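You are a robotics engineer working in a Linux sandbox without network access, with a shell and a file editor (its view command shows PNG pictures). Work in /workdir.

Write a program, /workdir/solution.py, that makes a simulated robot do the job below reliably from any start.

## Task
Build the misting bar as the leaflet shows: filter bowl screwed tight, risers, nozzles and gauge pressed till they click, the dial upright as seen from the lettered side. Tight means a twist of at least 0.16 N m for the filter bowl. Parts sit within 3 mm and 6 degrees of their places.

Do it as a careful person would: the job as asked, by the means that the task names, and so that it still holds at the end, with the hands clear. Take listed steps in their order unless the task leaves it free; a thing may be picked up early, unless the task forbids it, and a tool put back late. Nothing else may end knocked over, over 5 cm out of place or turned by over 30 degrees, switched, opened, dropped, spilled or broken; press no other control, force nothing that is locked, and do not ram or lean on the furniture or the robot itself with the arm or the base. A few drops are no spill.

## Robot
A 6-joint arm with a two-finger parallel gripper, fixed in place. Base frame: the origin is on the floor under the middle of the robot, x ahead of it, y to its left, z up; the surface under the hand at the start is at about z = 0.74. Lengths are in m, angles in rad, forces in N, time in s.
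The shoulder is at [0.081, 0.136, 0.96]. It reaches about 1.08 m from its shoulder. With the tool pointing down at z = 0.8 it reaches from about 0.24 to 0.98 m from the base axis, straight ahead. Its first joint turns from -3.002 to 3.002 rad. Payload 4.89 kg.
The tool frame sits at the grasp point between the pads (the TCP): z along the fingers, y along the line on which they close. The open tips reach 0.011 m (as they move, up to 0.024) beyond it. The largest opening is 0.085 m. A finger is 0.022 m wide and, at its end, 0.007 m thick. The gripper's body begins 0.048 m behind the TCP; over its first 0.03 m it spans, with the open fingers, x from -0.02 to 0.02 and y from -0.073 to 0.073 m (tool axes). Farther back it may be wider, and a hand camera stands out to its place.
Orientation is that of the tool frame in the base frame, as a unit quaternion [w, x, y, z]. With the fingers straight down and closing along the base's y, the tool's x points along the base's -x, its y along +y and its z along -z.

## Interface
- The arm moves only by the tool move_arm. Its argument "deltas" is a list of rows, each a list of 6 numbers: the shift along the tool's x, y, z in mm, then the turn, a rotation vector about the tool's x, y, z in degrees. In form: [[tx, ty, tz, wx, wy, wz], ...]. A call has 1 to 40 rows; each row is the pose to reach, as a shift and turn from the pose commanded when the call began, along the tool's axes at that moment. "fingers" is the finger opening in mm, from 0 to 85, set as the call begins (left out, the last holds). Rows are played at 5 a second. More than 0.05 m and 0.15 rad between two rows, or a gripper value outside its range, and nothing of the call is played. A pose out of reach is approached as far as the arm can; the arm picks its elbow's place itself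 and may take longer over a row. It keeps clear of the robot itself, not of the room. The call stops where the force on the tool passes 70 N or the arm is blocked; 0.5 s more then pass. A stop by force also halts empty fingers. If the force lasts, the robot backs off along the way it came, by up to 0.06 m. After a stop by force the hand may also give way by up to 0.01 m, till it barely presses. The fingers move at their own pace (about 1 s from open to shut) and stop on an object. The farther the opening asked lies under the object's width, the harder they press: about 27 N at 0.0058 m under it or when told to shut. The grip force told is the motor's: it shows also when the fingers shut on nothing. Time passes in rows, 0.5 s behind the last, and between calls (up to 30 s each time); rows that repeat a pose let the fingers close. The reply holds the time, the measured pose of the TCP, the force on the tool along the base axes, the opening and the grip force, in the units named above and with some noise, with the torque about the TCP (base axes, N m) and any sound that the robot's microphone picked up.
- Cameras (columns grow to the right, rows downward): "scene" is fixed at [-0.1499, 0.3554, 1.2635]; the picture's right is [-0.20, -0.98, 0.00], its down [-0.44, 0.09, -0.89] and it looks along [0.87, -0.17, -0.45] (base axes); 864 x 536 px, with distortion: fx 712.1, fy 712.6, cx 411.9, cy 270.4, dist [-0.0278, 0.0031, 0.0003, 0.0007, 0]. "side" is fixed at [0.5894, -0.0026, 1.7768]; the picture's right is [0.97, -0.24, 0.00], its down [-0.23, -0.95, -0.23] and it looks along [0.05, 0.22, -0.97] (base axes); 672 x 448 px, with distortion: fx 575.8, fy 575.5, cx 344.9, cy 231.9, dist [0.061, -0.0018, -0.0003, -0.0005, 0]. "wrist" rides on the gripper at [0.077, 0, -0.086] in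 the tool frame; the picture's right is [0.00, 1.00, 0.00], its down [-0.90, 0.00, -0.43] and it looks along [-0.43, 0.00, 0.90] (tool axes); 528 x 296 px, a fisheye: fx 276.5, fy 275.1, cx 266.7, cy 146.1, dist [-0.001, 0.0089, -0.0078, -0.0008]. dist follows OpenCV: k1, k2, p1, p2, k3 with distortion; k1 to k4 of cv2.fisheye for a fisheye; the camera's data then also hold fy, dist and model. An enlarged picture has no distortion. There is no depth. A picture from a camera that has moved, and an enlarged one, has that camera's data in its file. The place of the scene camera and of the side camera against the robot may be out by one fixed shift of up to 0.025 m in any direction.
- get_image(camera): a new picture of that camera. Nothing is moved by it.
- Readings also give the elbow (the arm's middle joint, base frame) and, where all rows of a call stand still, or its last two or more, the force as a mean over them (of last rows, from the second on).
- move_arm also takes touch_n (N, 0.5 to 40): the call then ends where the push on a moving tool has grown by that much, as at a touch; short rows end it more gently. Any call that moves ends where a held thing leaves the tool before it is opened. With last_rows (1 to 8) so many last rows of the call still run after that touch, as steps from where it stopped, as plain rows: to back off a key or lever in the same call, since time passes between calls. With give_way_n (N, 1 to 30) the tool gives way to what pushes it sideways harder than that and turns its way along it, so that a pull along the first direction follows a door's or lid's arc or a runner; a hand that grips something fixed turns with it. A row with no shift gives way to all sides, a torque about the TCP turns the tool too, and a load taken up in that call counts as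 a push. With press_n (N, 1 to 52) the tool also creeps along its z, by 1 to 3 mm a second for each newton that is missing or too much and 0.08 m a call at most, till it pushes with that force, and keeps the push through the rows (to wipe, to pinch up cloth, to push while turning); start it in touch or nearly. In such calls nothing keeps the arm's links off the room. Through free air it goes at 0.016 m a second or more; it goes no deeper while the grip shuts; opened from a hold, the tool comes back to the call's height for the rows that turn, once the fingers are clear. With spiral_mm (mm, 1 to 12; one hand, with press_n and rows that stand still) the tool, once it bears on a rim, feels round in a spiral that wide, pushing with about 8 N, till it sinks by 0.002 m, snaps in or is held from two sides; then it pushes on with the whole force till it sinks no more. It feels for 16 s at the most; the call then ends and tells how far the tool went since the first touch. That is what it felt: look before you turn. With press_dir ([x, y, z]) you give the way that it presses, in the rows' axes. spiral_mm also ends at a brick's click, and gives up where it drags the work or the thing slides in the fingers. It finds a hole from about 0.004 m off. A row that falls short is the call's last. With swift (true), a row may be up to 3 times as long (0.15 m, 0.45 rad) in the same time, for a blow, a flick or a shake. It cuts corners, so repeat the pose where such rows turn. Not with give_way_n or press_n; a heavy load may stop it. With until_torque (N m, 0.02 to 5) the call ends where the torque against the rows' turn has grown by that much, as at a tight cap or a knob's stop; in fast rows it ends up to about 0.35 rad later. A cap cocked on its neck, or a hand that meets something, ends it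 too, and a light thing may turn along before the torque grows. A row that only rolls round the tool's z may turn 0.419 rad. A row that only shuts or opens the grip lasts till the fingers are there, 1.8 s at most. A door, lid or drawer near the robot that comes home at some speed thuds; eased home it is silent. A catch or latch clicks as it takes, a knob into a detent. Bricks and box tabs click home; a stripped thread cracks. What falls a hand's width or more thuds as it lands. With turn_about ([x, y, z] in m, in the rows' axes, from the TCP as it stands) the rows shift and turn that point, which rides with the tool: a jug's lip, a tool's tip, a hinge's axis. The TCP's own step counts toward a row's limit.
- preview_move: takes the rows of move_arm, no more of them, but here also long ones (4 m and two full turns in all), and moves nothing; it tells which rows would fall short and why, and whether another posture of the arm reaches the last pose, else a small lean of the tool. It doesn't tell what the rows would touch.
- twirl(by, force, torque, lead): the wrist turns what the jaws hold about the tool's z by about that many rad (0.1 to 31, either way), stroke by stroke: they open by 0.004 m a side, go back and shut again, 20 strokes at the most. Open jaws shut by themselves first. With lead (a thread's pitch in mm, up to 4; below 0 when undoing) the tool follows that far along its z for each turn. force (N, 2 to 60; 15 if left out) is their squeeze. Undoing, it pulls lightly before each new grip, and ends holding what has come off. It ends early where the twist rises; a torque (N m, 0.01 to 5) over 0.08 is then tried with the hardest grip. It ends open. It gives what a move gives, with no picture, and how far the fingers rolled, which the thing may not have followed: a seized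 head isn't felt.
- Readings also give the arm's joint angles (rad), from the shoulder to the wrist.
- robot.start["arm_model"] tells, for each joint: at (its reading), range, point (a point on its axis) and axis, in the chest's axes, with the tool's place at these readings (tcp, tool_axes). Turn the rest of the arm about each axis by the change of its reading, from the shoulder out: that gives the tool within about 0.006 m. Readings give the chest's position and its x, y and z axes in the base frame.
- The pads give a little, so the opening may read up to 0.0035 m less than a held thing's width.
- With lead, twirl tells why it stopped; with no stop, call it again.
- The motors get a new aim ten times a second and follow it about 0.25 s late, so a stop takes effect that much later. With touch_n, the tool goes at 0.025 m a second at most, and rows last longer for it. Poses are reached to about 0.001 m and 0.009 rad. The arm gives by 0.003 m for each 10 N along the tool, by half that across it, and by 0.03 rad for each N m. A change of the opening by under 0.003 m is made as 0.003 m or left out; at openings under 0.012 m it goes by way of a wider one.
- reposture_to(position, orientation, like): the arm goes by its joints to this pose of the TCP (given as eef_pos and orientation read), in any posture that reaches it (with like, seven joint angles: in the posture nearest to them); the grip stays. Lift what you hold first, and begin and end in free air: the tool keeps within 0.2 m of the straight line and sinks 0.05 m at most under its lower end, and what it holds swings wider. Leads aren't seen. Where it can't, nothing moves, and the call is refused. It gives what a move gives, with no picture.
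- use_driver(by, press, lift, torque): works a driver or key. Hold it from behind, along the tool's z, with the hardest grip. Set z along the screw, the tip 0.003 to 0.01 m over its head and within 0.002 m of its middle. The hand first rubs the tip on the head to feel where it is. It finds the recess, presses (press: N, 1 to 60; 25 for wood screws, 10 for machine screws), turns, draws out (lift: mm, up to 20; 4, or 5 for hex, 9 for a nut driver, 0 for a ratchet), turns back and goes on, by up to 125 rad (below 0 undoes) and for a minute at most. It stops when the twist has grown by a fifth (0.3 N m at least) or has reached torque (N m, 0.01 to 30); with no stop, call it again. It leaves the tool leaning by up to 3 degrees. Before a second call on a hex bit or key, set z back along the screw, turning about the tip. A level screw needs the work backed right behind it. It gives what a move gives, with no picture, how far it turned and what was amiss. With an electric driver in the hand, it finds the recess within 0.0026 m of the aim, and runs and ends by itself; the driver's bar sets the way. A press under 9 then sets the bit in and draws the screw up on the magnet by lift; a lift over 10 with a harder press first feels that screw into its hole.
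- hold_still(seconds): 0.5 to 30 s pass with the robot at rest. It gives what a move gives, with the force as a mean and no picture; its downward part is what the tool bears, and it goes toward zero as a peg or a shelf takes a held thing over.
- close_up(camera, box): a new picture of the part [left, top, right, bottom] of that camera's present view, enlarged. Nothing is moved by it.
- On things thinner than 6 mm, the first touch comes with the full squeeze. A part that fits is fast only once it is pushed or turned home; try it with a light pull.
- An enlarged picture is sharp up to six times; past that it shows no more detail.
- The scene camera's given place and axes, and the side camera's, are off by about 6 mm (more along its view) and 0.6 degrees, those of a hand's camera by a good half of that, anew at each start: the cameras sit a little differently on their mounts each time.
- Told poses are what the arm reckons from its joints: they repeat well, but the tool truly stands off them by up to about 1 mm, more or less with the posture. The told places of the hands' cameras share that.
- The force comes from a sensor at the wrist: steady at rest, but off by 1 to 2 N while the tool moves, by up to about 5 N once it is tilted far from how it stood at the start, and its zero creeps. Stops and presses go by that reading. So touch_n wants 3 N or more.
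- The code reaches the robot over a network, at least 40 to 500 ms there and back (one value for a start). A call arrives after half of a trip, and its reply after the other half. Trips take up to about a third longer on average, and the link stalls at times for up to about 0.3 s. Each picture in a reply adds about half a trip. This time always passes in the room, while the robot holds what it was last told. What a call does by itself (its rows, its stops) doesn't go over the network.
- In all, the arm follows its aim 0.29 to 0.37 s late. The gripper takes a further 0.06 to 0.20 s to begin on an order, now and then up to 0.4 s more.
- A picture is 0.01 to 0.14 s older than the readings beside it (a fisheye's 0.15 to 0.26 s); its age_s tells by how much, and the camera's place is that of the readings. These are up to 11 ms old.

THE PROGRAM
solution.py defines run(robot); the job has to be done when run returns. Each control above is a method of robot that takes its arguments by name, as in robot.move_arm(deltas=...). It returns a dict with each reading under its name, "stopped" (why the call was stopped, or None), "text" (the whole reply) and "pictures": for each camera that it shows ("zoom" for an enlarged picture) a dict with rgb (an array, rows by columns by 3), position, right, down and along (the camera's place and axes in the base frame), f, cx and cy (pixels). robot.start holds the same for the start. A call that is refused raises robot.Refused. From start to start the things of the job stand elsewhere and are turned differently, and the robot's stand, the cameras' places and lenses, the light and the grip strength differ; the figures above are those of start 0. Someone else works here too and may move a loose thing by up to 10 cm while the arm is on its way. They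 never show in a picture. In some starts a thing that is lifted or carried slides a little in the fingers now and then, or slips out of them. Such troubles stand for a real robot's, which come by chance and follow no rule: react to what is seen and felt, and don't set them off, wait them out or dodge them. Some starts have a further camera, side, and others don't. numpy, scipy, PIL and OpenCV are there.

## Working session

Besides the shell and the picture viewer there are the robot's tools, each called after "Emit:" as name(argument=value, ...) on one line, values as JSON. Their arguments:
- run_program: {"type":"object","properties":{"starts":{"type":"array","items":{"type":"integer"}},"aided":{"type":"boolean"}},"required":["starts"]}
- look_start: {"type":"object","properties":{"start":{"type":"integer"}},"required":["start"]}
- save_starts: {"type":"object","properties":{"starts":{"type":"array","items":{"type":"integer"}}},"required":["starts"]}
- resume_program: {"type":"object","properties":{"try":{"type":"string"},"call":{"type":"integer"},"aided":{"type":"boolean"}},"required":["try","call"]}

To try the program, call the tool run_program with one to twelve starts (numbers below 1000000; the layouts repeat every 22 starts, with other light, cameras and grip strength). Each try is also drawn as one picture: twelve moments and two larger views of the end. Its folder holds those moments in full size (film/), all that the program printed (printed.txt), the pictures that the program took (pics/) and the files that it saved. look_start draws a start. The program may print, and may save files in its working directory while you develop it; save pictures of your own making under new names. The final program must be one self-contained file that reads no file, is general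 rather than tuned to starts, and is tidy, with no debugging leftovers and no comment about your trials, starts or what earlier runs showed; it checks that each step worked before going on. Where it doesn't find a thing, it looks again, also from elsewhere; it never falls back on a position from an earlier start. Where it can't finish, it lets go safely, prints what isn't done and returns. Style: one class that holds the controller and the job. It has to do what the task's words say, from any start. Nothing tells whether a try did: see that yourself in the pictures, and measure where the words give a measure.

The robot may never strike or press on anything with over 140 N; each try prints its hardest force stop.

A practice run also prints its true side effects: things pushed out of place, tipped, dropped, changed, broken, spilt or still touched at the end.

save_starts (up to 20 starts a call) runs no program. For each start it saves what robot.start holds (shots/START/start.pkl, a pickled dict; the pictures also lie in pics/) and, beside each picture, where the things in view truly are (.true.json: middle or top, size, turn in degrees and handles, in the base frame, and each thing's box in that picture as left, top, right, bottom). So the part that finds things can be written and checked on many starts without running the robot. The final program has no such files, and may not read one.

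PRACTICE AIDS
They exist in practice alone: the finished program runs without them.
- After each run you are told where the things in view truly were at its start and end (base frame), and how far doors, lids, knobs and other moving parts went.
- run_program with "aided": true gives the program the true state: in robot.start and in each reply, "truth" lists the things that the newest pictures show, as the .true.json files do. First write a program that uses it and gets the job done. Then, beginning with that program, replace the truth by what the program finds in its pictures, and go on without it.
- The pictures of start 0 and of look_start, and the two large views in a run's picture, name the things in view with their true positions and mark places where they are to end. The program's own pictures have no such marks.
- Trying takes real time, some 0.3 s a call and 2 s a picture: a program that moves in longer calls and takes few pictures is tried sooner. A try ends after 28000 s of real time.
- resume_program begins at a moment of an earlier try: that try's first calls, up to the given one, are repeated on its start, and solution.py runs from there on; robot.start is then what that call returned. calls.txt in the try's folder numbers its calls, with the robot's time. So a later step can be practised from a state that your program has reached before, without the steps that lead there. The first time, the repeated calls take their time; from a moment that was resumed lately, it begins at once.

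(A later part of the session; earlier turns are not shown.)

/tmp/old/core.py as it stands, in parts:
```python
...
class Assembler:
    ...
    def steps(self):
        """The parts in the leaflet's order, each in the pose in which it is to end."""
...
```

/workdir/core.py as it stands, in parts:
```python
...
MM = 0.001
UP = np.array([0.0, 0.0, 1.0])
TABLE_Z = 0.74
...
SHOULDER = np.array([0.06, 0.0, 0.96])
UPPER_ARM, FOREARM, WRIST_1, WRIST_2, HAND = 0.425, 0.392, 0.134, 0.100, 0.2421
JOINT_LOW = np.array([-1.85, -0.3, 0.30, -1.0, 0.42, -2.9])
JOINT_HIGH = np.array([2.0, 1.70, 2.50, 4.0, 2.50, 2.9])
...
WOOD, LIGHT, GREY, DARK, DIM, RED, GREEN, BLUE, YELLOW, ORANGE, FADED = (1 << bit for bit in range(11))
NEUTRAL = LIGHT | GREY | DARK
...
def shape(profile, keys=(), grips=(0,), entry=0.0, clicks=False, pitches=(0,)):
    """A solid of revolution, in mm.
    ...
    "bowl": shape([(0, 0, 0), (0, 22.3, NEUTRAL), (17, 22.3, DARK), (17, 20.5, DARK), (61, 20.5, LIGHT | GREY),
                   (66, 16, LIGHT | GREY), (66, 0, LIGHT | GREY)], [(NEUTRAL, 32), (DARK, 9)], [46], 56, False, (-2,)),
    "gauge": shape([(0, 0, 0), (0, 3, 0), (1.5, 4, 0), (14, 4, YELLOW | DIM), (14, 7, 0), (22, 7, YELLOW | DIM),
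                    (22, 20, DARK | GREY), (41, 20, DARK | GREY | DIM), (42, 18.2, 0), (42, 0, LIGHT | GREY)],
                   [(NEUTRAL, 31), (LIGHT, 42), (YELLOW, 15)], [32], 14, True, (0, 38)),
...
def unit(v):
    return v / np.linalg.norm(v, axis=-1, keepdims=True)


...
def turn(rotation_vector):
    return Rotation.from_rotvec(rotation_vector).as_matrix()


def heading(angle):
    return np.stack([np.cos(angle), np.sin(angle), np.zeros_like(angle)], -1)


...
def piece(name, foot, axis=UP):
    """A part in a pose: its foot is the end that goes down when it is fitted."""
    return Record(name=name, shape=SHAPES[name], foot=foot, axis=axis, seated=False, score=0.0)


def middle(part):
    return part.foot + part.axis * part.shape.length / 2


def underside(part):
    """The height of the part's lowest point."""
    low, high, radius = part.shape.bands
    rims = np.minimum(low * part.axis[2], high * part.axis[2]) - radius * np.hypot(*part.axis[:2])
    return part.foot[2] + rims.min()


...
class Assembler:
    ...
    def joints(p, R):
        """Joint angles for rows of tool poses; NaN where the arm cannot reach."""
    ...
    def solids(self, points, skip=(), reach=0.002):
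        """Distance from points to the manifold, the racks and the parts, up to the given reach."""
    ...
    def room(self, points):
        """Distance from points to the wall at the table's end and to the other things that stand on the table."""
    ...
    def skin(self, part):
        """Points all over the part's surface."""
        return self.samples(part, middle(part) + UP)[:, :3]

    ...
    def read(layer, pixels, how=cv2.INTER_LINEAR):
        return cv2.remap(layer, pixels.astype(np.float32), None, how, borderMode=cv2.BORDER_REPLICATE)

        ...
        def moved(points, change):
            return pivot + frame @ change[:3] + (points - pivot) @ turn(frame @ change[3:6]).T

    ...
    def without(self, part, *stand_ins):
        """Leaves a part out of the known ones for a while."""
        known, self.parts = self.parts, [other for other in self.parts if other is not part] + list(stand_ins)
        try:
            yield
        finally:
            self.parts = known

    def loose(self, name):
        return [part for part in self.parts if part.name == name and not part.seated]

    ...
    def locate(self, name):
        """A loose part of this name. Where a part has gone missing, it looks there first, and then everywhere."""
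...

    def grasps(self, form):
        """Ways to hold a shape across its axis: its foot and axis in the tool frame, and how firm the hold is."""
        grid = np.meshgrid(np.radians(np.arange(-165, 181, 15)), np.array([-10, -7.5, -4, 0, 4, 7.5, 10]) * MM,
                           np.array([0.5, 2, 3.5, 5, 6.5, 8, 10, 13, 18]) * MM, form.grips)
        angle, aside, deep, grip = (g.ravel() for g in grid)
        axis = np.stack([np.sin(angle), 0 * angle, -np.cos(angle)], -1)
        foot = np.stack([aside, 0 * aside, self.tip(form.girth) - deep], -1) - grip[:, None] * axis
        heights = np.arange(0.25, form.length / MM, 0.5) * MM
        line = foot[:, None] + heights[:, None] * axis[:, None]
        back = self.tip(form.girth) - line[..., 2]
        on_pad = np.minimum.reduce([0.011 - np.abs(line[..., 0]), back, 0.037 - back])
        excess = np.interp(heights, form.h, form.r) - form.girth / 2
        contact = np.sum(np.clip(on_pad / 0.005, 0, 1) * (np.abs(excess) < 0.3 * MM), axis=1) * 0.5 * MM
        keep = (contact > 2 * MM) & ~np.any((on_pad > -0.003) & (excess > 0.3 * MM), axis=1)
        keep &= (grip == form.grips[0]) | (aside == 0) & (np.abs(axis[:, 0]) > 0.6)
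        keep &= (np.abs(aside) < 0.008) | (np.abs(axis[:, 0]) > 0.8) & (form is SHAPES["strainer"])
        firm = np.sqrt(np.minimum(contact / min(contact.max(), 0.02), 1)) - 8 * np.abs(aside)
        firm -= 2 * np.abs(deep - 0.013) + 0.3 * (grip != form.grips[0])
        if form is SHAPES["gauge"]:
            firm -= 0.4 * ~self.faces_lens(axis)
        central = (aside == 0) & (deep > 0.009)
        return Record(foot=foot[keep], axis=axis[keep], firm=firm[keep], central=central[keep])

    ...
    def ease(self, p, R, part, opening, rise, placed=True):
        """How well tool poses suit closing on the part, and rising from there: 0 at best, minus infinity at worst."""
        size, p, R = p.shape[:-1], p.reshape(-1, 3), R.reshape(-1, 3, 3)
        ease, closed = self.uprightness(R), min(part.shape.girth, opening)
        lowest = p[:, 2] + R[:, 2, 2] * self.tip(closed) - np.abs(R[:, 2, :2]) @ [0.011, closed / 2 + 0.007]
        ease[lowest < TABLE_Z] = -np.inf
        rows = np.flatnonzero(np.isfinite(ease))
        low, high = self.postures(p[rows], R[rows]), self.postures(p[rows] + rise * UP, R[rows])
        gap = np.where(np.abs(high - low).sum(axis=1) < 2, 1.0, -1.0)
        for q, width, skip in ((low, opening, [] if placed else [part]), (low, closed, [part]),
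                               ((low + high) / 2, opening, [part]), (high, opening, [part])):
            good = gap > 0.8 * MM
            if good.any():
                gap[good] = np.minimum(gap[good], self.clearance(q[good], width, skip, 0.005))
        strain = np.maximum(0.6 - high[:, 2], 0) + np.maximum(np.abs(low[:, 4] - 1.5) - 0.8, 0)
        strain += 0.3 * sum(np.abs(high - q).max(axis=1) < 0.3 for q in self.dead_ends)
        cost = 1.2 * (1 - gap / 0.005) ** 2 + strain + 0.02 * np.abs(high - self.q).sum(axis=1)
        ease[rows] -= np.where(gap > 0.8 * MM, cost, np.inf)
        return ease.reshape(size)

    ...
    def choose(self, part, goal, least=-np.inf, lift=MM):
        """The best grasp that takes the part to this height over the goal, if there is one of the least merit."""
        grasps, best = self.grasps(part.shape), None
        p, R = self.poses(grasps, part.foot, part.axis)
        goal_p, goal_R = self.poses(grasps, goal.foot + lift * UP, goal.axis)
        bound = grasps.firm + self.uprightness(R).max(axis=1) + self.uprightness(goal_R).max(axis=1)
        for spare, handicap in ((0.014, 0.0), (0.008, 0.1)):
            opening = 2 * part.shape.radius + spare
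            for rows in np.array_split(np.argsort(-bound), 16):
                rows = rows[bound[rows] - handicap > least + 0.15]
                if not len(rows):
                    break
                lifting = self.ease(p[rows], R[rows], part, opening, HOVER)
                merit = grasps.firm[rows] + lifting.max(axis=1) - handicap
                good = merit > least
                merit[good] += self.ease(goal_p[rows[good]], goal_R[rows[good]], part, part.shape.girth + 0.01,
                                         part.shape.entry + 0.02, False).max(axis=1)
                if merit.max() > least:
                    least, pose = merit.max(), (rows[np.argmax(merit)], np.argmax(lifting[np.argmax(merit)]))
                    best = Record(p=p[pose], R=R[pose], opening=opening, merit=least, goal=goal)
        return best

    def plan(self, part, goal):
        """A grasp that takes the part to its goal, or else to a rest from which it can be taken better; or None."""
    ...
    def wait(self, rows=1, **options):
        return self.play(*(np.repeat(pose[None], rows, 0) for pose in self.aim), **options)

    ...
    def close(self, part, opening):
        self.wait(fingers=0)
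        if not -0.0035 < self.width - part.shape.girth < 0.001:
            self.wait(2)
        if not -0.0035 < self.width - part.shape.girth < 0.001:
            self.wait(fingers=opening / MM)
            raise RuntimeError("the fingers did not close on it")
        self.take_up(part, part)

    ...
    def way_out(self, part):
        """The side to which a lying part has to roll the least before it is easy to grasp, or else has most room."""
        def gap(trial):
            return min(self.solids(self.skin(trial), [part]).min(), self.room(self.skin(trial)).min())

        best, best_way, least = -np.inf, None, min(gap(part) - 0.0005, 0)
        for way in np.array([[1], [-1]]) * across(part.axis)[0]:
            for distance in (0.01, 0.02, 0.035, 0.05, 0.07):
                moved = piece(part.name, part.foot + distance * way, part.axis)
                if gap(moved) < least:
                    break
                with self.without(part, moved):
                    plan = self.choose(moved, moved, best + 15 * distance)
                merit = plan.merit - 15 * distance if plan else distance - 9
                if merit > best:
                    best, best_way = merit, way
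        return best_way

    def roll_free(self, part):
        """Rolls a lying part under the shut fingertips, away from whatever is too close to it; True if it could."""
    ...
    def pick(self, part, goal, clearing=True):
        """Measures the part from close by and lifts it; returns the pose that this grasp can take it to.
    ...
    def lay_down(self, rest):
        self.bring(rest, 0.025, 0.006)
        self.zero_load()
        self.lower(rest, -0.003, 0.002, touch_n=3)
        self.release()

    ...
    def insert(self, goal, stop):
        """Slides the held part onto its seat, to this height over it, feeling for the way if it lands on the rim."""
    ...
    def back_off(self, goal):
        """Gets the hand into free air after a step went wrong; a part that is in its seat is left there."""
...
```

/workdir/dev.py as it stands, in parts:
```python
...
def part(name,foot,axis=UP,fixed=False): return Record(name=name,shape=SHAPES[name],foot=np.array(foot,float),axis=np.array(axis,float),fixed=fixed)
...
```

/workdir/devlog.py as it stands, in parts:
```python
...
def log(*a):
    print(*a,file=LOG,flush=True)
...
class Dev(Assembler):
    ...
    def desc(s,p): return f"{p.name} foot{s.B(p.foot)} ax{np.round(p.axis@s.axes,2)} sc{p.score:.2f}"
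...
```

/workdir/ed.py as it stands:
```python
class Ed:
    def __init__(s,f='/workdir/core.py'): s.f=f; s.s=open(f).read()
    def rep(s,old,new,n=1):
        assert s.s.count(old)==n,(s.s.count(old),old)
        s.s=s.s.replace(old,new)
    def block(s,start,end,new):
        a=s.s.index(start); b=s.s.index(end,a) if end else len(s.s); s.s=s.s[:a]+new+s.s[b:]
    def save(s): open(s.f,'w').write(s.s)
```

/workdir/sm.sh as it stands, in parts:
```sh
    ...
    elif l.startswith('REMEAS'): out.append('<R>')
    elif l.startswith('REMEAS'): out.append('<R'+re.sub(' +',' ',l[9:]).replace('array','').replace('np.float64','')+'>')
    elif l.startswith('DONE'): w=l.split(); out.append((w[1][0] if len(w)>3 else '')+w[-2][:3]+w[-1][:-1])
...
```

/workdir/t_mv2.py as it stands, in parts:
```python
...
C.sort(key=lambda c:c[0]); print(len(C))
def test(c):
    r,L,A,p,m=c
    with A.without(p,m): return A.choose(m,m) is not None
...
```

```bash
cd /workdir && export OMP_NUM_THREADS=1 && python3 - <<'E'
s=open('t_mv2.py').read()
s=s[:s.index("def test(c):")]+'''
class Go(Exception): pass
def stop(self,*a,**k): raise Go
Assembler.wait=stop
def test(c):
    r,L,A,p,m=c
    with A.without(p,m): return A.choose(m,m) is not None
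def roll(c):
    r,L,A,p,m=c
    with A.without(p,m):
        w=A.way_out(m)
        try: A.roll_free(m); return 'no' if w is not None else 'noway'
        except Go: return round(float(w@unit((middle(m)-SHOULDER)*[1,1,0])),2)
bad=[c for c in C if not test(c)]
res=[[roll(c) for c in bad]]
core.JOINT_LOW[2]=0.17; res.append([roll(c) for c in bad])
for c,*v in zip(bad,*res): print(c[1],round(c[0],3),round(c[4].axis@unit((middle(c[4])-SHOULDER)*[1,1,0]),2),*v)
'''
open('t_mv3.py','w').write(s)
E
timeout 570 python3 t_mv3.py
```

```text
75
4 1.043 0.03 -1.0 -1.0
4 1.045 0.18 -0.98 -0.98
4 1.046 -0.18 -0.98 -0.98
1 1.048 0.53 0.85 0.85
18 1.049 0.24 -0.97 -0.97
4 1.057 0.69 0.72 0.72
4 1.066 -0.54 -0.84 -0.84
4 1.067 0.32 -0.95 -0.95
5 1.068 -0.35 -0.94 -0.94
1 1.069 -0.74 -0.67 -0.67
5 1.07 0.36 no -0.93
1 1.071 -0.12 -0.99 -0.99
18 1.073 0.9 no -0.43
1 1.073 0.6 -0.8 -0.8
-4 1.079 0.83 no no
-4 1.079 0.91 no no
-4 1.079 0.97 no no
-4 1.079 1.0 no no
1 1.08 -0.82 -0.57 -0.57
18 1.08 0.54 no no
5 1.084 -0.1 no no
1 1.084 0.67 0.74 -0.74
4 1.085 0.9 no -0.44
5 1.086 0.62 no no
1 1.087 -0.25 no -0.97
```

```bash
cd /workdir && export OMP_NUM_THREADS=1 && python3 - <<'E'
from ed import Ed
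e=Ed()
e.rep("JOINT_LOW = np.array([-1.85, -0.3, 0.30,","JOINT_LOW = np.array([-1.85, -0.3, 0.17,")
e.rep('''                   (66, 16, LIGHT | GREY), (66, 0, LIGHT | GREY)], [(NEUTRAL, 32), (DARK, 9)], [46], 56, False, (-2,)),
''','''                   (66, 16, LIGHT | GREY), (66, 0, LIGHT | GREY)],
                  [(NEUTRAL, 32), (DARK, 9)], [46, 11, 6], 56, False, (-2,)),
''')
e.rep('''        excess = np.interp(heights, form.h, form.r) - form.girth / 2
''','''        radius = np.interp(grip, form.h, form.r)
        excess = np.interp(heights, form.h, form.r) - radius[:, None]
        usual, collar = grip == form.grips[0], radius > form.girth / 2 + MM
''')
e.rep('''        keep &= (grip == form.grips[0]) | (aside == 0) & (np.abs(axis[:, 0]) > 0.6)
''','''        keep &= usual | (aside == 0) & ((np.abs(axis[:, 0]) > 0.6) | collar & (axis[:, 2] > 0))
''')
e.rep("+ 0.3 * (grip != form.grips[0])","+ 0.3 * ~usual + 0.7 * collar")
e.rep("central = (aside == 0) & (deep > 0.009)","central = usual & (aside == 0) & (deep > 0.009)")
e.rep('''        strain = np.maximum(0.6 - high[:, 2], 0) + np.maximum(np.abs(low[:, 4] - 1.5) - 0.8, 0)
''','''        strain = np.maximum(0.6 - high[:, 2], 0) + 6 * np.maximum(0.3 - low[:, 2], 0)
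        strain += np.maximum(np.abs(low[:, 4] - 1.5) - 0.8, 0)
''')
e.rep('''        self.wait(fingers=0)
        if not -0.0035 < self.width - part.shape.girth < 0.001:
            self.wait(2)
        if not -0.0035 < self.width - part.shape.girth < 0.001:
''','''        least, most = part.shape.girth - 0.0035, 2 * part.shape.radius + 0.001
        self.wait(fingers=0)
        if not least < self.width < most:
            self.wait(2)
        if not least < self.width < most:
''')
e.rep("merit = plan.merit - 15 * distance if plan else distance - 9","merit = plan.merit - 15 * distance if plan else distance - 9 - np.linalg.norm(moved.foot - SHOULDER) / 9")
e.save()
s=open('t_mv3.py').read()
s=s[:s.index("def grasps")]+s[s.index("C=[]"):s.index("bad=[c for")]+'''
for c in C:
    r,L,A,p,m=c
    if r<1.035: continue
    t=time.time()
    with A.without(p,m): pl=A.plan(m,A.steps[1][0])
    print(L,round(r,3),round(m.axis@unit((middle(m)-SHOULDER)*[1,1,0]),2),pl and (round(float(pl.merit),2),'via' if pl.goal is not A.steps[1][0] else 'direct','h',round(((pl.p+0.01*pl.R[:,2]-m.foot)@m.axis)*1e3),'bend',round(A.joints(pl.p[None],pl.R[None])[0,2],2),'tilt',round(np.degrees(np.arccos(-pl.R[2,2])))) or roll(c),round(time.time()-t))
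'''
open('t_mv4.py','w').write(s)
E
awk 'length>120' core.py; timeout 570 python3 t_mv4.py | sed 's/np.float64//'
```

```text
75
19 1.037 -0.99 (0.27, 'direct', 'h', 39, 'bend', (0.63), 'tilt', 45) 0
18 1.037 -0.99 (0.44, 'direct', 'h', 49, 'bend', (0.71), 'tilt', 47) 0
5 1.038 -0.58 (0.24, 'direct', 'h', 49, 'bend', (0.36), 'tilt', 47) 0
18 1.039 -0.98 (-0.33, 'direct', 'h', 52, 'bend', (0.57), 'tilt', 41) 4
19 1.04 0.94 (-0.4, 'via', 'h', 44, 'bend', (0.31), 'tilt', 41) 0
19 1.041 1.0 (0.27, 'via', 'h', 37, 'bend', (0.46), 'tilt', 47) 1
19 1.042 0.99 (0.16, 'via', 'h', 35, 'bend', (0.54), 'tilt', 47) 1
5 1.042 0.9 (-1.36, 'via', 'h', 4, 'bend', (0.29), 'tilt', 33) 0
18 1.043 -0.58 (-0.26, 'direct', 'h', 48, 'bend', (0.58), 'tilt', 41) 0
4 1.043 0.03 -1.0 4
18 1.044 0.83 (-0.15, 'via', 'h', 40, 'bend', (0.41), 'tilt', 41) 0
5 1.045 0.99 (-1.08, 'via', 'h', 11, 'bend', (0.38), 'tilt', 30) 1
4 1.045 0.18 (-1.74, 'via', 'h', 8, 'bend', (0.2), 'tilt', 33) 0
4 1.046 -0.18 (-1.02, 'via', 'h', 56, 'bend', (0.17), 'tilt', 33) 0
19 1.046 0.88 (-0.37, 'via', 'h', 44, 'bend', (0.33), 'tilt', 41) 0
5 1.048 1.0 (-1.09, 'via', 'h', 11, 'bend', (0.36), 'tilt', 30) 1
1 1.048 0.53 (-1.74, 'via', 'h', 0, 'bend', (0.58), 'tilt', 41) 1
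18 1.049 0.24 (-1.64, 'via', 'h', 3, 'bend', (0.23), 'tilt', 33) 0
4 1.057 -1.0 (0.42, 'direct', 'h', 49, 'bend', (0.55), 'tilt', 47) 0
5 1.057 0.85 (-1.87, 'via', 'h', 3, 'bend', (0.24), 'tilt', 33) 0
4 1.057 0.69 (-1.52, 'via', 'h', 2, 'bend', (0.24), 'tilt', 33) 1
5 1.058 0.87 (-0.28, 'via', 'h', 35, 'bend', (0.27), 'tilt', 47) 3
4 1.066 -0.54 (-0.91, 'direct', 'h', 52, 'bend', (0.25), 'tilt', 41) 3
4 1.066 -0.93 (0.35, 'direct', 'h', 49, 'bend', (0.48), 'tilt', 47) 0
18 1.067 -0.71 (-0.41, 'direct', 'h', 51, 'bend', (0.43), 'tilt', 52) 3
4 1.067 0.32 -0.95 4
5 1.068 -0.35 -0.94 4
5 1.068 -0.86 (-0.03, 'direct', 'h', 45, 'bend', (0.29), 'tilt', 47) 0
1 1.069 -0.74 -0.67 3
5 1.07 0.36 -0.93 3
1 1.071 -0.12 -0.99 5
1 1.071 -0.88 (0.08, 'direct', 'h', 56, 'bend', (0.41), 'tilt', 47) 0
18 1.073 0.9 (-0.88, 'via', 'h', 8, 'bend', (0.47), 'tilt', 47) 0
1 1.073 0.6 -0.8 4
1 1.075 -0.77 (-0.31, 'direct', 'h', 59, 'bend', (0.27), 'tilt', 47) 2
1 1.077 -1.0 (0.25, 'direct', 'h', 53, 'bend', (0.38), 'tilt', 45) 0
-4 1.079 0.83 (-1.34, 'via', 'h', 5, 'bend', (0.36), 'tilt', 41) 0
-4 1.079 0.91 (-1.38, 'via', 'h', 5, 'bend', (0.33), 'tilt', 41) 0
-4 1.079 0.97 (-1.75, 'via', 'h', 0, 'bend', (0.28), 'tilt', 41) 0
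-4 1.079 1.0 no 3
1 1.08 -0.82 (-0.61, 'direct', 'h', 54, 'bend', (0.23), 'tilt', 47) 2
18 1.08 0.54 no 3
4 1.081 -0.96 (0.15, 'direct', 'h', 50, 'bend', (0.31), 'tilt', 47) 0
5 1.084 -0.1 no 3
1 1.084 0.67 (-2.09, 'via', 'h', 0, 'bend', (0.27), 'tilt', 41) 0
4 1.085 0.9 (-1.76, 'via', 'h', 0, 'bend', (0.26), 'tilt', 41) 0
5 1.086 0.62 no 3
1 1.087 -0.25 -0.97 3
```

```bash
cd /workdir && cat > solution.py <<'E'
import sys; sys.path.insert(0,'/workdir')
import devlog
def run(robot): devlog.run(robot,keep=True,only=2)
E
```

```text
(no output)
```

Emit:
run_program(starts=[4008,4005], aided=true)

```text
start 4008: the program ran to its end; ended at 316 s after 126 calls; force stops 0; side effects: none; picture: runs/061_start4008/film.png
truly, at the start (base frame, m): nozzle strainer middle [0.35, 0.511, 0.752], turned 172.0 degrees; nozzle strainer middle [0.668, 0.778, 0.752], turned 33.0 degrees; nozzle strainer middle [0.423, 0.513, 0.752], turned -143.0 degrees; nozzle strainer middle [0.653, 0.537, 0.752], turned -73.0 degrees; filter cartridge middle [0.666, 0.684, 0.763], turned -119.0 degrees; blue riser middle [0.258, 0.6, 0.799], turned 0.0 degrees; blue mist nozzle middle [0.202, 0.527, 0.751], turned -5.0 degrees; red riser middle [0.154, 0.6, 0.784], turned 0.0 degrees; red mist nozzle middle [0.182, 0.699, 0.751], turned -80.0 degrees; green riser middle [0.206, 0.6, 0.807], turned 0.0 degrees; green mist nozzle middle [0.446, 0.653, 0.751], turned -34.0 degrees; yellow riser middle [0.31, 0.6, 0.792], turned 0.0 degrees; yellow mist nozzle middle [0.146, 0.771, 0.751], turned 109.0 degrees; pressure gauge middle [0.124, 0.698, 0.761], turned 134.0 degrees; filter bowl middle [0.615, 0.857, 0.762], turned 9.0 degrees; pumice jug middle [0.009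, 0.606, 0.803], turned -90.0 degrees
truly, at the end (base frame, m): nozzle strainer middle [0.35, 0.511, 0.752], turned 172.0 degrees; nozzle strainer middle [0.668, 0.778, 0.752], turned 33.0 degrees; nozzle strainer middle [0.423, 0.513, 0.752], turned -143.0 degrees; nozzle strainer middle [0.653, 0.537, 0.752], turned -73.0 degrees; filter cartridge middle [0.566, 0.73, 0.809], turned -112.0 degrees; blue riser middle [0.258, 0.6, 0.799], turned 0.0 degrees; blue mist nozzle middle [0.202, 0.527, 0.751], turned -5.0 degrees; red riser middle [0.154, 0.6, 0.784], turned 0.0 degrees; red mist nozzle middle [0.182, 0.699, 0.751], turned -80.0 degrees; green riser middle [0.206, 0.6, 0.807], turned 0.0 degrees; green mist nozzle middle [0.446, 0.653, 0.751], turned -34.0 degrees; yellow riser middle [0.31, 0.6, 0.792], turned 0.0 degrees; yellow mist nozzle middle [0.146, 0.771, 0.751], turned 109.0 degrees; pressure gauge middle [0.124, 0.698, 0.761], turned 134.0 degrees; filter bowl middle [0.566, 0.73, 0.809], turned -143.0 degrees; misting manifold middle [0.432, 0.73, 0.77], turned 0.0 degrees
calls 126 pics 36 clock 316 real 403 cpu 50

start 4005: the program ran to its end; ended at 361 s after 156 calls; force stops 0; side effects: none; picture: runs/061_start4005/film.png
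truly, at the start (base frame, m): nozzle strainer middle [0.325, 0.75, 0.752], turned 90.0 degrees; nozzle strainer middle [0.394, 0.751, 0.752], turned 36.0 degrees; nozzle strainer middle [0.444, 0.676, 0.759], turned -45.0 degrees; nozzle strainer middle [0.611, 0.616, 0.752], turned -27.0 degrees; filter cartridge middle [0.661, 0.757, 0.763], turned -107.0 degrees; blue riser middle [0.258, 0.7, 0.799], turned 0.0 degrees; blue mist nozzle middle [0.032, 0.853, 0.751], turned -95.0 degrees; red riser middle [0.154, 0.7, 0.784], turned 0.0 degrees; red mist nozzle middle [0.196, 0.882, 0.751], turned 3.0 degrees; green riser middle [0.206, 0.7, 0.807], turned 0.0 degrees; green mist nozzle middle [0.101, 0.819, 0.751], turned -38.0 degrees; yellow riser middle [0.31, 0.7, 0.792], turned 0.0 degrees; yellow mist nozzle middle [0.173, 0.831, 0.751], turned 88.0 degrees; pressure gauge middle [0.353, 0.638, 0.761], turned 167.0 degrees; filter bowl middle [0.683, 0.833, 0.762], turned 13.0 degrees
truly, at the end (base frame, m): nozzle strainer middle [0.325, 0.75, 0.752], turned 90.0 degrees; nozzle strainer middle [0.394, 0.751, 0.752], turned 36.0 degrees; nozzle strainer middle [0.444, 0.676, 0.759], turned -45.0 degrees; nozzle strainer middle [0.611, 0.616, 0.752], turned -27.0 degrees; filter cartridge middle [0.567, 0.829, 0.809], turned -82.0 degrees; blue riser middle [0.258, 0.7, 0.799], turned 0.0 degrees; blue mist nozzle middle [0.032, 0.853, 0.751], turned -95.0 degrees; red riser middle [0.154, 0.7, 0.784], turned 0.0 degrees; red mist nozzle middle [0.196, 0.882, 0.751], turned 3.0 degrees; green riser middle [0.206, 0.7, 0.807], turned 0.0 degrees; green mist nozzle middle [0.101, 0.819, 0.751], turned -38.0 degrees; yellow riser middle [0.31, 0.7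, 0.792], turned 0.0 degrees; yellow mist nozzle middle [0.173, 0.831, 0.751], turned 88.0 degrees; pressure gauge middle [0.353, 0.638, 0.761], turned 167.0 degrees; filter bowl middle [0.566, 0.83, 0.809], turned -127.0 degrees; misting manifold middle [0.432, 0.83, 0.77], turned 0.0 degrees
calls 156 pics 30 clock 361 real 451 cpu 45
```

```bash
cd /workdir && grep -A70 "INSTALL bowl" runs/061_start4008/log.txt | cut -c1-210
```

```text
INSTALL bowl foot[134.5   0.   36. ] ax[0. 0. 1.] sc0.00
  > locate
  > pick
   plan merit 0.25 phi 120 tilt 33 open 59 VIA bowl foot[-118.5 -164.9   22.3] ax[-0.41 -0.91  0.  ] sc0.00 0.3s
      #52 t114 n26 {'fingers': 85.0} [185.1 125.6  93. ] F [1.5 0.  0. ] Tz 0.03 w 85.1  
      #54 t116 n3 {'fingers': 85.0} [192.7  82.9 113.5] F [ 1.7 -0.1  0. ] Tz 0.06 w 85.1  
   study bowl foot[150.4 121.   22.8] ax[ 0.99  0.16 -0.04] sc0.60 err[-0.6  1.1 -0.3] 0d
   plan merit 0.23 phi 120 tilt 31 open 59 VIA bowl foot[-118.5 -164.9   22.3] ax[-0.41 -0.91  0.  ] sc0.00 0.4s
  > clasp
      #56 t120 n3 {'fingers': 58.6} [184.  123.   94.7] F [ 1.9 -0.3 -0.9] Tz 0.1 w 59.1  
      #57 t123 n12 {'touch_n': 6.0} [184.  122.5  35.8] F [ 1.6 -0.8  0.5] Tz 0.13 w 59.1  
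      #58 t124 n1 {'fingers': 0.0} [184.  122.4  35.6] F [ 1.4  0.1 -0.9] Tz 0.06 w 39.6  
      #59 t127 n10 {'touch_n': 8.0} [184.3 122.4  70.3] F [ 2.6 -0.6 -1.2] Tz 0.11 w 39.6  
  > lay_down
  > bring
      #60 t134 n26  [-128.6 -196.2   61. ] F [-2.7 -0.5  1.3] Tz 0.08 w 39.6  
   grip bowl foot[-118.6 -164.5   47.1] ax[-0.41 -0.91 -0.  ] sc0.60 was err[-0.3 -0.2 -0.9] 89d moved [0. 0. 0.] phi 120.1 err[-0.3 -0.2 -0.9] 89d | still 0.70 best 0.73 err[ 0.1  2.1 -3. ] 90d
      #62 t138 n14 {'touch_n': 3.0} [-128.2 -196.    35.9] F [-1.4  0.5  2. ] Tz 0.08 w 39.6 STOP 14: touch 
  > release
      #63 t139 n1 {'fingers': 51.0} [-128.2 -196.    35.9] F [-1.8  0.   1.4] Tz 0.07 w 50.8  
      #64 t141 n5  [-128.5 -196.2   95.7] F [-1.5 -0.2  1.3] Tz 0.02 w 50.8  
  > locate
  > pick
   plan merit 0.47 phi 45 tilt 45 open 59  0.1s
      #65 t145 n16 {'fingers': 85.0} [-140.2 -212.1   88.4] F [ 2.  -0.2  0. ] Tz 0.16 w 85.1  
      #67 t147 n3 {'fingers': 85.0} [-181.6 -193.6  108. ] F [ 2.6 -0.7 -0.7] Tz 0.24 w 85.1  
   study bowl foot[-119.9 -166.1   22.8] ax[-0.4  -0.92 -0.04] sc0.66 err[-1.3 -0.9 -0.3] 85d
   plan merit 0.50 phi -45 tilt 47 open 59  0.1s
      #69 t154 n26 {'fingers': 85.0} [-141.  -214.4   87.4] F [ 2.2 -0.2  0.1] Tz 0.19 w 85.1  
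      #71 t156 n3 {'fingers': 85.0} [-100.5 -232.6  107.4] F [ 2.   0.3 -1. ] Tz 0.13 w 85.1  
   study bowl foot[-117.8 -163.4   22.8] ax[-0.41 -0.91 -0.03] sc0.62 err[ 0.6  2.  -0.3] 86d
   plan merit 0.50 phi 45 tilt 47 open 59  0.1s
      #73 t164 n25 {'fingers': 85.0} [-139.2 -211.5   87.4] F [ 1.6  0.3 -0.4] Tz 0.12 w 85.1  
      #75 t166 n3 {'fingers': 85.0} [-180.6 -193.4  107.2] F [ 3.2  0.4 -1. ] Tz 0.26 w 85.1  
   study bowl foot[-120.  -166.5   22.8] ax[-0.4  -0.92 -0.04] sc0.65 err[-1.5 -1.3 -0.3] 86d
   plan merit 0.50 phi -45 tilt 47 open 59  0.1s
      #77 t173 n25 {'fingers': 85.0} [-140.7 -214.5   87.7] F [ 2.2  0.9 -0.3] Tz 0.14 w 85.1  
      #79 t174 n3 {'fingers': 85.0} [ -99.5 -232.4  108. ] F [ 1.2  0.3 -0.9] Tz 0.07 w 85.1  
   study bowl foot[-118.1 -163.5   22.8] ax[-0.41 -0.91 -0.03] sc0.61 err[ 0.2  1.8 -0.3] 86d
   plan merit 0.50 phi 45 tilt 47 open 59  0.1s
  > clasp
      #81 t181 n25 {'fingers': 58.6} [-139.6 -211.5   87.1] F [ 1.9 -0.5 -0.8] Tz 0.19 w 58.4  
      #82 t184 n12 {'touch_n': 6.0} [-139.5 -211.5   27.2] F [1.7 0.3 0. ] Tz 0.13 w 58.4  
      #83 t186 n1 {'fingers': 0.0} [-139.5 -211.5   27.2] F [ 1.9 -0.1 -0.3] Tz 0.17 w 40.7  
      #84 t189 n10 {'touch_n': 8.0} [-139.5 -211.7   62.3] F [ 2.   0.2 -1.5] Tz 0.14 w 40.7  
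  > insert
  > bring
      #85 t196 n28  [131.9  -5.5 165.2] F [ 1.9 -0.6 -1.5] Tz 0.18 w 40.7  
   grip bowl foot[134.5   0.3 113. ] ax[-0. -0.  1.] sc0.61 was err[ 0.1  1.  -1. ] 1d moved [0. 0. 0.] phi 45.2 err[ 0.1  1.  -1. ] 1d | still 0.55 best 0.53 err[1.5 3.7 1. ] 3d
      #87 t198 n3 {'touch_n': 7.0} [131.8  -5.4 153. ] F [ 2.6  0.8 -0.4] Tz 0.18 w 40.7  
      #88 t203 n20 {'touch_n': 5.0} [131.9  -6.9  93.8] F [ 2.8 -3.9 -1.6] Tz 0.21 w 40.7 STOP 20: touch 
  > secure
  > tighten
  > release
      #89 t204 n1  [131.9  -7.   93.8] F [ 2.3 -0.9 -1. ] Tz 0.15 w 40.7  
      #90 t205 n1 {'fingers': 51.0} [131.9  -6.9  93.8] F [ 2.7 -0.5 -0.5] Tz 0.24 w 51.5  
      #91 t207 n5  [131.7  -6.9 154.2] F [ 2.3  0.  -0.6] Tz 0.16 w 51.5  
  > grip_to_turn
  > clasp
      #92 t216 n40 {'fingers': 61.0} [134.6   0.8 157.4] F [-0.3  0.   0.9] Tz -0.01 w 61.6  
      #93 t217 n2 {'fingers': 61.0} [134.   -0.6 152.6] F [0.6 0.3 1. ] Tz 0.01 w 61.6  
      #94 t221 n13 {'touch_n': 6.0} [134.4  -0.   91.7] F [ 0.6 -0.2  1.1] Tz -0.01 w 61.6  
      #95 t223 n1 {'fingers': 0.0} [134.2  -1.4  92.3] F [-1.9 -5.8  0.5] Tz -0.01 w 40.0  
      #96 t231 n36 {'until_torque': 0.24} [134.   -1.6  90.6] F [ 2.6 -0.5  0.2] Tz 0.04 w 40.0  
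      #97 t232 n2  [134.   -1.6  90.6] F [ 2.6 -0.6  0.3] Tz 0.04 w 40.0  
      twist 0.05
      #98 t233 n1 {'fingers': 61.0} [132.9  -1.   91.7] F [0.  0.3 0.1] Tz 0.01 w 60.7  
      #99 t235 n2  [132.9  -1.   91.7] F [ 0.3  0.1 -0.3] Tz 0.01 w 60.7  
      twist 0.01
      #100 t243 n36  [133.1   2.1  92.2] F [-0.1  0.1  1. ] Tz 0.0 w 61.2  
      #101 t244 n1  [133.9   0.1  92.1] F [-0.1  1.2  0.6] Tz 0.0 w 61.2  
```

```bash
cd /workdir && export OMP_NUM_THREADS=1 && python3 - <<'E'
from ed import Ed
e=Ed()
e.rep('''        for spare, handicap in ((0.014, 0.0), (0.008, 0.1)):
            opening = 2 * part.shape.radius + spare
            for rows in np.array_split(np.argsort(-bound), 16):
''','''        order = np.argsort(-bound - 0.01 * np.sum(R * self.R, axis=(2, 3)).max(axis=1))
        for spare, handicap in ((0.014, 0.0), (0.008, 0.1)):
            opening = 2 * part.shape.radius + spare
            for rows in np.array_split(order, 16):
''')
e.save()
E
cat >> devlog.py <<'E'
class Far(Dev):
    done=False; k=0
    def install(s,goal):
        if goal.name=='bowl' and not s.done:
            s.done=True; b=s.loose('bowl')[0]; rng=np.random.default_rng(int(abs(s.origin[0])*1e6)); best=None
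            for _ in range(400):
                mid=middle(b)+rng.uniform(0.0,0.12)*heading(rng.uniform(0,6.283)); out=unit((mid-SHOULDER)*[1,1,0]); ax=turn(rng.uniform(-1,1)*UP)@out
                m=piece('bowl',mid-ax*0.033,ax); m.foot[2]+=TABLE_Z-underside(m); sk=s.skin(m); r=np.hypot(*(mid-SHOULDER)[:2])
                if min(s.solids(sk,[b],0.02).min(),s.room(sk).min())<0.015 or not 1.05<r<1.08: continue
                with s.without(b,m): pl=s.choose(m,m)
                if pl and -1.5<pl.merit<-0.6: best=m; log('FAR',r,ax@out,pl.merit); break
            for _ in range(4):
                try:
                    reached=s.pick(s.locate('bowl'),best); s.lay_down(reached)
                    if reached is best: break
                except RuntimeError as e: log('FARFAIL',e); s.back_off(goal)
            log('PLACED',s.desc(b))
        return super().install(goal)
def run_as(cls,robot,**k):
    global Dev
    Dev,old=cls,Dev
    try: run(robot,**k)
    finally: Dev=old
E
cat > solution.py <<'E'
import sys; sys.path.insert(0,'/workdir')
import devlog
def run(robot): devlog.run_as(devlog.Far,robot,keep=True,only=2)
E
```

```text
(no output)
```

Emit:
run_program(starts=[4008,4005,4000,4009], aided=true)

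```text
start 4008: the program ran to its end; ended at 393 s after 137 calls; force stops 0; side effects: none; picture: runs/062_start4008/film.png
truly, at the start (base frame, m): nozzle strainer middle [0.35, 0.511, 0.752], turned 172.0 degrees; nozzle strainer middle [0.668, 0.778, 0.752], turned 33.0 degrees; nozzle strainer middle [0.423, 0.513, 0.752], turned -143.0 degrees; nozzle strainer middle [0.653, 0.537, 0.752], turned -73.0 degrees; filter cartridge middle [0.666, 0.684, 0.763], turned -119.0 degrees; blue riser middle [0.258, 0.6, 0.799], turned 0.0 degrees; blue mist nozzle middle [0.202, 0.527, 0.751], turned -5.0 degrees; red riser middle [0.154, 0.6, 0.784], turned 0.0 degrees; red mist nozzle middle [0.182, 0.699, 0.751], turned -80.0 degrees; green riser middle [0.206, 0.6, 0.807], turned 0.0 degrees; green mist nozzle middle [0.446, 0.653, 0.751], turned -34.0 degrees; yellow riser middle [0.31, 0.6, 0.792], turned 0.0 degrees; yellow mist nozzle middle [0.146, 0.771, 0.751], turned 109.0 degrees; pressure gauge middle [0.124, 0.698, 0.761], turned 134.0 degrees; filter bowl middle [0.615, 0.857, 0.762], turned 9.0 degrees; pumice jug middle [0.009, 0.606, 0.803], turned -90.0 degrees
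truly, at the end (base frame, m): nozzle strainer middle [0.35, 0.511, 0.752], turned 172.0 degrees; nozzle strainer middle [0.668, 0.778, 0.752], turned 33.0 degrees; nozzle strainer middle [0.423, 0.513, 0.752], turned -143.0 degrees; nozzle strainer middle [0.653, 0.537, 0.752], turned -73.0 degrees; filter cartridge middle [0.566, 0.73, 0.809], turned -112.0 degrees; blue riser middle [0.258, 0.6, 0.799], turned 0.0 degrees; blue mist nozzle middle [0.202, 0.527, 0.751], turned -5.0 degrees; red riser middle [0.154, 0.6, 0.784], turned 0.0 degrees; red mist nozzle middle [0.182, 0.699, 0.751], turned -80.0 degrees; green riser middle [0.206, 0.6, 0.807], turned 0.0 degrees; green mist nozzle middle [0.446, 0.653, 0.751], turned -34.0 degrees; yellow riser middle [0.31, 0.6, 0.792], turned 0.0 degrees; yellow mist nozzle middle [0.146, 0.771, 0.751], turned 109.0 degrees; pressure gauge middle [0.124, 0.698, 0.761], turned 134.0 degrees; filter bowl middle [0.566, 0.731, 0.809], turned -125.0 degrees; misting manifold middle [0.432, 0.73, 0.77], turned 0.0 degrees
calls 137 pics 36 clock 393 real 534 cpu 101

start 4005: the program ran to its end; ended at 409 s after 176 calls; force stops 0; side effects: none; picture: runs/062_start4005/film.png
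truly, at the start (base frame, m): nozzle strainer middle [0.325, 0.75, 0.752], turned 90.0 degrees; nozzle strainer middle [0.394, 0.751, 0.752], turned 36.0 degrees; nozzle strainer middle [0.444, 0.676, 0.759], turned -45.0 degrees; nozzle strainer middle [0.611, 0.616, 0.752], turned -27.0 degrees; filter cartridge middle [0.661, 0.757, 0.763], turned -107.0 degrees; blue riser middle [0.258, 0.7, 0.799], turned 0.0 degrees; blue mist nozzle middle [0.032, 0.853, 0.751], turned -95.0 degrees; red riser middle [0.154, 0.7, 0.784], turned 0.0 degrees; red mist nozzle middle [0.196, 0.882, 0.751], turned 3.0 degrees; green riser middle [0.206, 0.7, 0.807], turned 0.0 degrees; green mist nozzle middle [0.101, 0.819, 0.751], turned -38.0 degrees; yellow riser middle [0.31, 0.7, 0.792], turned 0.0 degrees; yellow mist nozzle middle [0.173, 0.831, 0.751], turned 88.0 degrees; pressure gauge middle [0.353, 0.638, 0.761], turned 167.0 degrees; filter bowl middle [0.683, 0.833, 0.762], turned 13.0 degrees
truly, at the end (base frame, m): nozzle strainer middle [0.325, 0.75, 0.752], turned 90.0 degrees; nozzle strainer middle [0.394, 0.751, 0.752], turned 36.0 degrees; nozzle strainer middle [0.444, 0.676, 0.759], turned -45.0 degrees; nozzle strainer middle [0.611, 0.616, 0.752], turned -27.0 degrees; filter cartridge middle [0.567, 0.83, 0.809], turned -92.0 degrees; blue riser middle [0.258, 0.7, 0.799], turned 0.0 degrees; blue mist nozzle middle [0.032, 0.853, 0.751], turned -95.0 degrees; red riser middle [0.154, 0.7, 0.784], turned 0.0 degrees; red mist nozzle middle [0.196, 0.882, 0.751], turned 3.0 degrees; green riser middle [0.206, 0.7, 0.807], turned 0.0 degrees; green mist nozzle middle [0.101, 0.819, 0.751], turned -38.0 degrees; yellow riser middle [0.31, 0.7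, 0.792], turned 0.0 degrees; yellow mist nozzle middle [0.173, 0.831, 0.751], turned 88.0 degrees; pressure gauge middle [0.353, 0.638, 0.761], turned 167.0 degrees; filter bowl middle [0.566, 0.83, 0.809], turned -113.0 degrees; misting manifold middle [0.432, 0.83, 0.77], turned 0.0 degrees
calls 176 pics 33 clock 409 real 510 cpu 65

start 4000: the program ran to its end; ended at 384 s after 161 calls; force stops 0; side effects: none; picture: runs/062_start4000/film.png
truly, at the start (base frame, m): nozzle strainer middle [0.309, 0.885, 0.752], turned 171.0 degrees; nozzle strainer middle [0.354, 0.71, 0.752], turned -168.0 degrees; nozzle strainer middle [0.591, 0.639, 0.752], turned -13.0 degrees; nozzle strainer middle [0.232, 0.571, 0.752], turned 48.0 degrees; filter cartridge middle [0.62, 0.714, 0.763], turned 102.0 degrees; blue riser middle [0.208, 0.65, 0.799], turned 0.0 degrees; blue mist nozzle middle [0.098, 0.8, 0.751], turned 174.0 degrees; red riser middle [0.104, 0.65, 0.784], turned 0.0 degrees; red mist nozzle middle [0.307, 0.551, 0.751], turned -100.0 degrees; green riser middle [0.156, 0.65, 0.807], turned 0.0 degrees; green mist nozzle middle [0.0, 0.942, 0.751], turned 70.0 degrees; yellow riser middle [0.26, 0.65, 0.792], turned 0.0 degrees; yellow mist nozzle middle [0.161, 0.726, 0.751], turned -82.0 degrees; pressure gauge middle [0.019, 0.791, 0.761], turned -4.0 degrees; filter bowl middle [0.655, 0.8, 0.762], turned -14.0 degrees; pumice jug middle [-0.041, 0.656, 0.803], turned -90.0 degrees
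truly, at the end (base frame, m): nozzle strainer middle [0.309, 0.885, 0.752], turned 171.0 degrees; nozzle strainer middle [0.354, 0.71, 0.752], turned -168.0 degrees; nozzle strainer middle [0.591, 0.639, 0.752], turned -13.0 degrees; nozzle strainer middle [0.232, 0.571, 0.752], turned 48.0 degrees; filter cartridge middle [0.515, 0.78, 0.809], turned 117.0 degrees; blue riser middle [0.208, 0.65, 0.799], turned 0.0 degrees; blue mist nozzle middle [0.098, 0.8, 0.751], turned 174.0 degrees; red riser middle [0.104, 0.65, 0.784], turned 0.0 degrees; red mist nozzle middle [0.307, 0.551, 0.751], turned -100.0 degrees; green riser middle [0.156, 0.65, 0.807], turned 0.0 degrees; green mist nozzle middle [0.0, 0.942, 0.751], turned 70.0 degrees; yellow riser middle [0.26, 0.65, 0.792], turned 0.0 degrees; yellow mist nozzle middle [0.161, 0.726, 0.751], turned -82.0 degrees; pressure gauge middle [0.019, 0.791, 0.761], turned -4.0 degrees; filter bowl middle [0.516, 0.78, 0.809], turned -75.0 degrees; misting manifold middle [0.381, 0.78, 0.77], turned 0.0 degrees
bowl: it is not where it was
calls 161 pics 39 clock 384 real 517 cpu 96

start 4009: the program ran to its end; ended at 435 s after 169 calls; force stops 0; side effects: none; picture: runs/062_start4009/film.png
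truly, at the start (base frame, m): nozzle strainer middle [0.798, 0.641, 0.752], turned -104.0 degrees; nozzle strainer middle [0.684, 0.574, 0.752], turned -176.0 degrees; nozzle strainer middle [0.677, 0.63, 0.752], turned 35.0 degrees; nozzle strainer middle [0.56, 0.652, 0.752], turned -135.0 degrees; filter cartridge middle [0.493, 0.528, 0.763], turned 114.0 degrees; blue riser middle [0.308, 0.6, 0.799], turned 0.0 degrees; blue mist nozzle middle [0.434, 0.538, 0.751], turned 57.0 degrees; red riser middle [0.204, 0.6, 0.784], turned 0.0 degrees; red mist nozzle middle [0.186, 0.694, 0.751], turned 113.0 degrees; green riser middle [0.256, 0.6, 0.807], turned 0.0 degrees; green mist nozzle middle [0.163, 0.532, 0.751], turned 117.0 degrees; yellow riser middle [0.36, 0.6, 0.792], turned 0.0 degrees; yellow mist nozzle middle [0.337, 0.505, 0.751], turned -23.0 degrees; pressure gauge middle [0.501, 0.832, 0.761], turned -25.0 degrees; filter bowl middle [0.757, 0.733, 0.762], turned 11.0 degrees
truly, at the end (base frame, m): nozzle strainer middle [0.798, 0.641, 0.752], turned -104.0 degrees; nozzle strainer middle [0.684, 0.574, 0.752], turned -176.0 degrees; nozzle strainer middle [0.677, 0.63, 0.752], turned 35.0 degrees; nozzle strainer middle [0.56, 0.652, 0.752], turned -135.0 degrees; filter cartridge middle [0.616, 0.731, 0.809], turned 130.0 degrees; blue riser middle [0.308, 0.6, 0.799], turned 0.0 degrees; blue mist nozzle middle [0.434, 0.538, 0.751], turned 57.0 degrees; red riser middle [0.204, 0.6, 0.784], turned 0.0 degrees; red mist nozzle middle [0.186, 0.694, 0.751], turned 113.0 degrees; green riser middle [0.256, 0.6, 0.807], turned 0.0 degrees; green mist nozzle middle [0.163, 0.532, 0.751], turned 117.0 degrees; yellow riser middle [0.36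, 0.6, 0.792], turned 0.0 degrees; yellow mist nozzle middle [0.337, 0.505, 0.751], turned -23.0 degrees; pressure gauge middle [0.501, 0.832, 0.761], turned -25.0 degrees; filter bowl middle [0.616, 0.73, 0.809], turned -100.0 degrees; misting manifold middle [0.481, 0.73, 0.77], turned 0.0 degrees
calls 169 pics 39 clock 435 real 525 cpu 66
```

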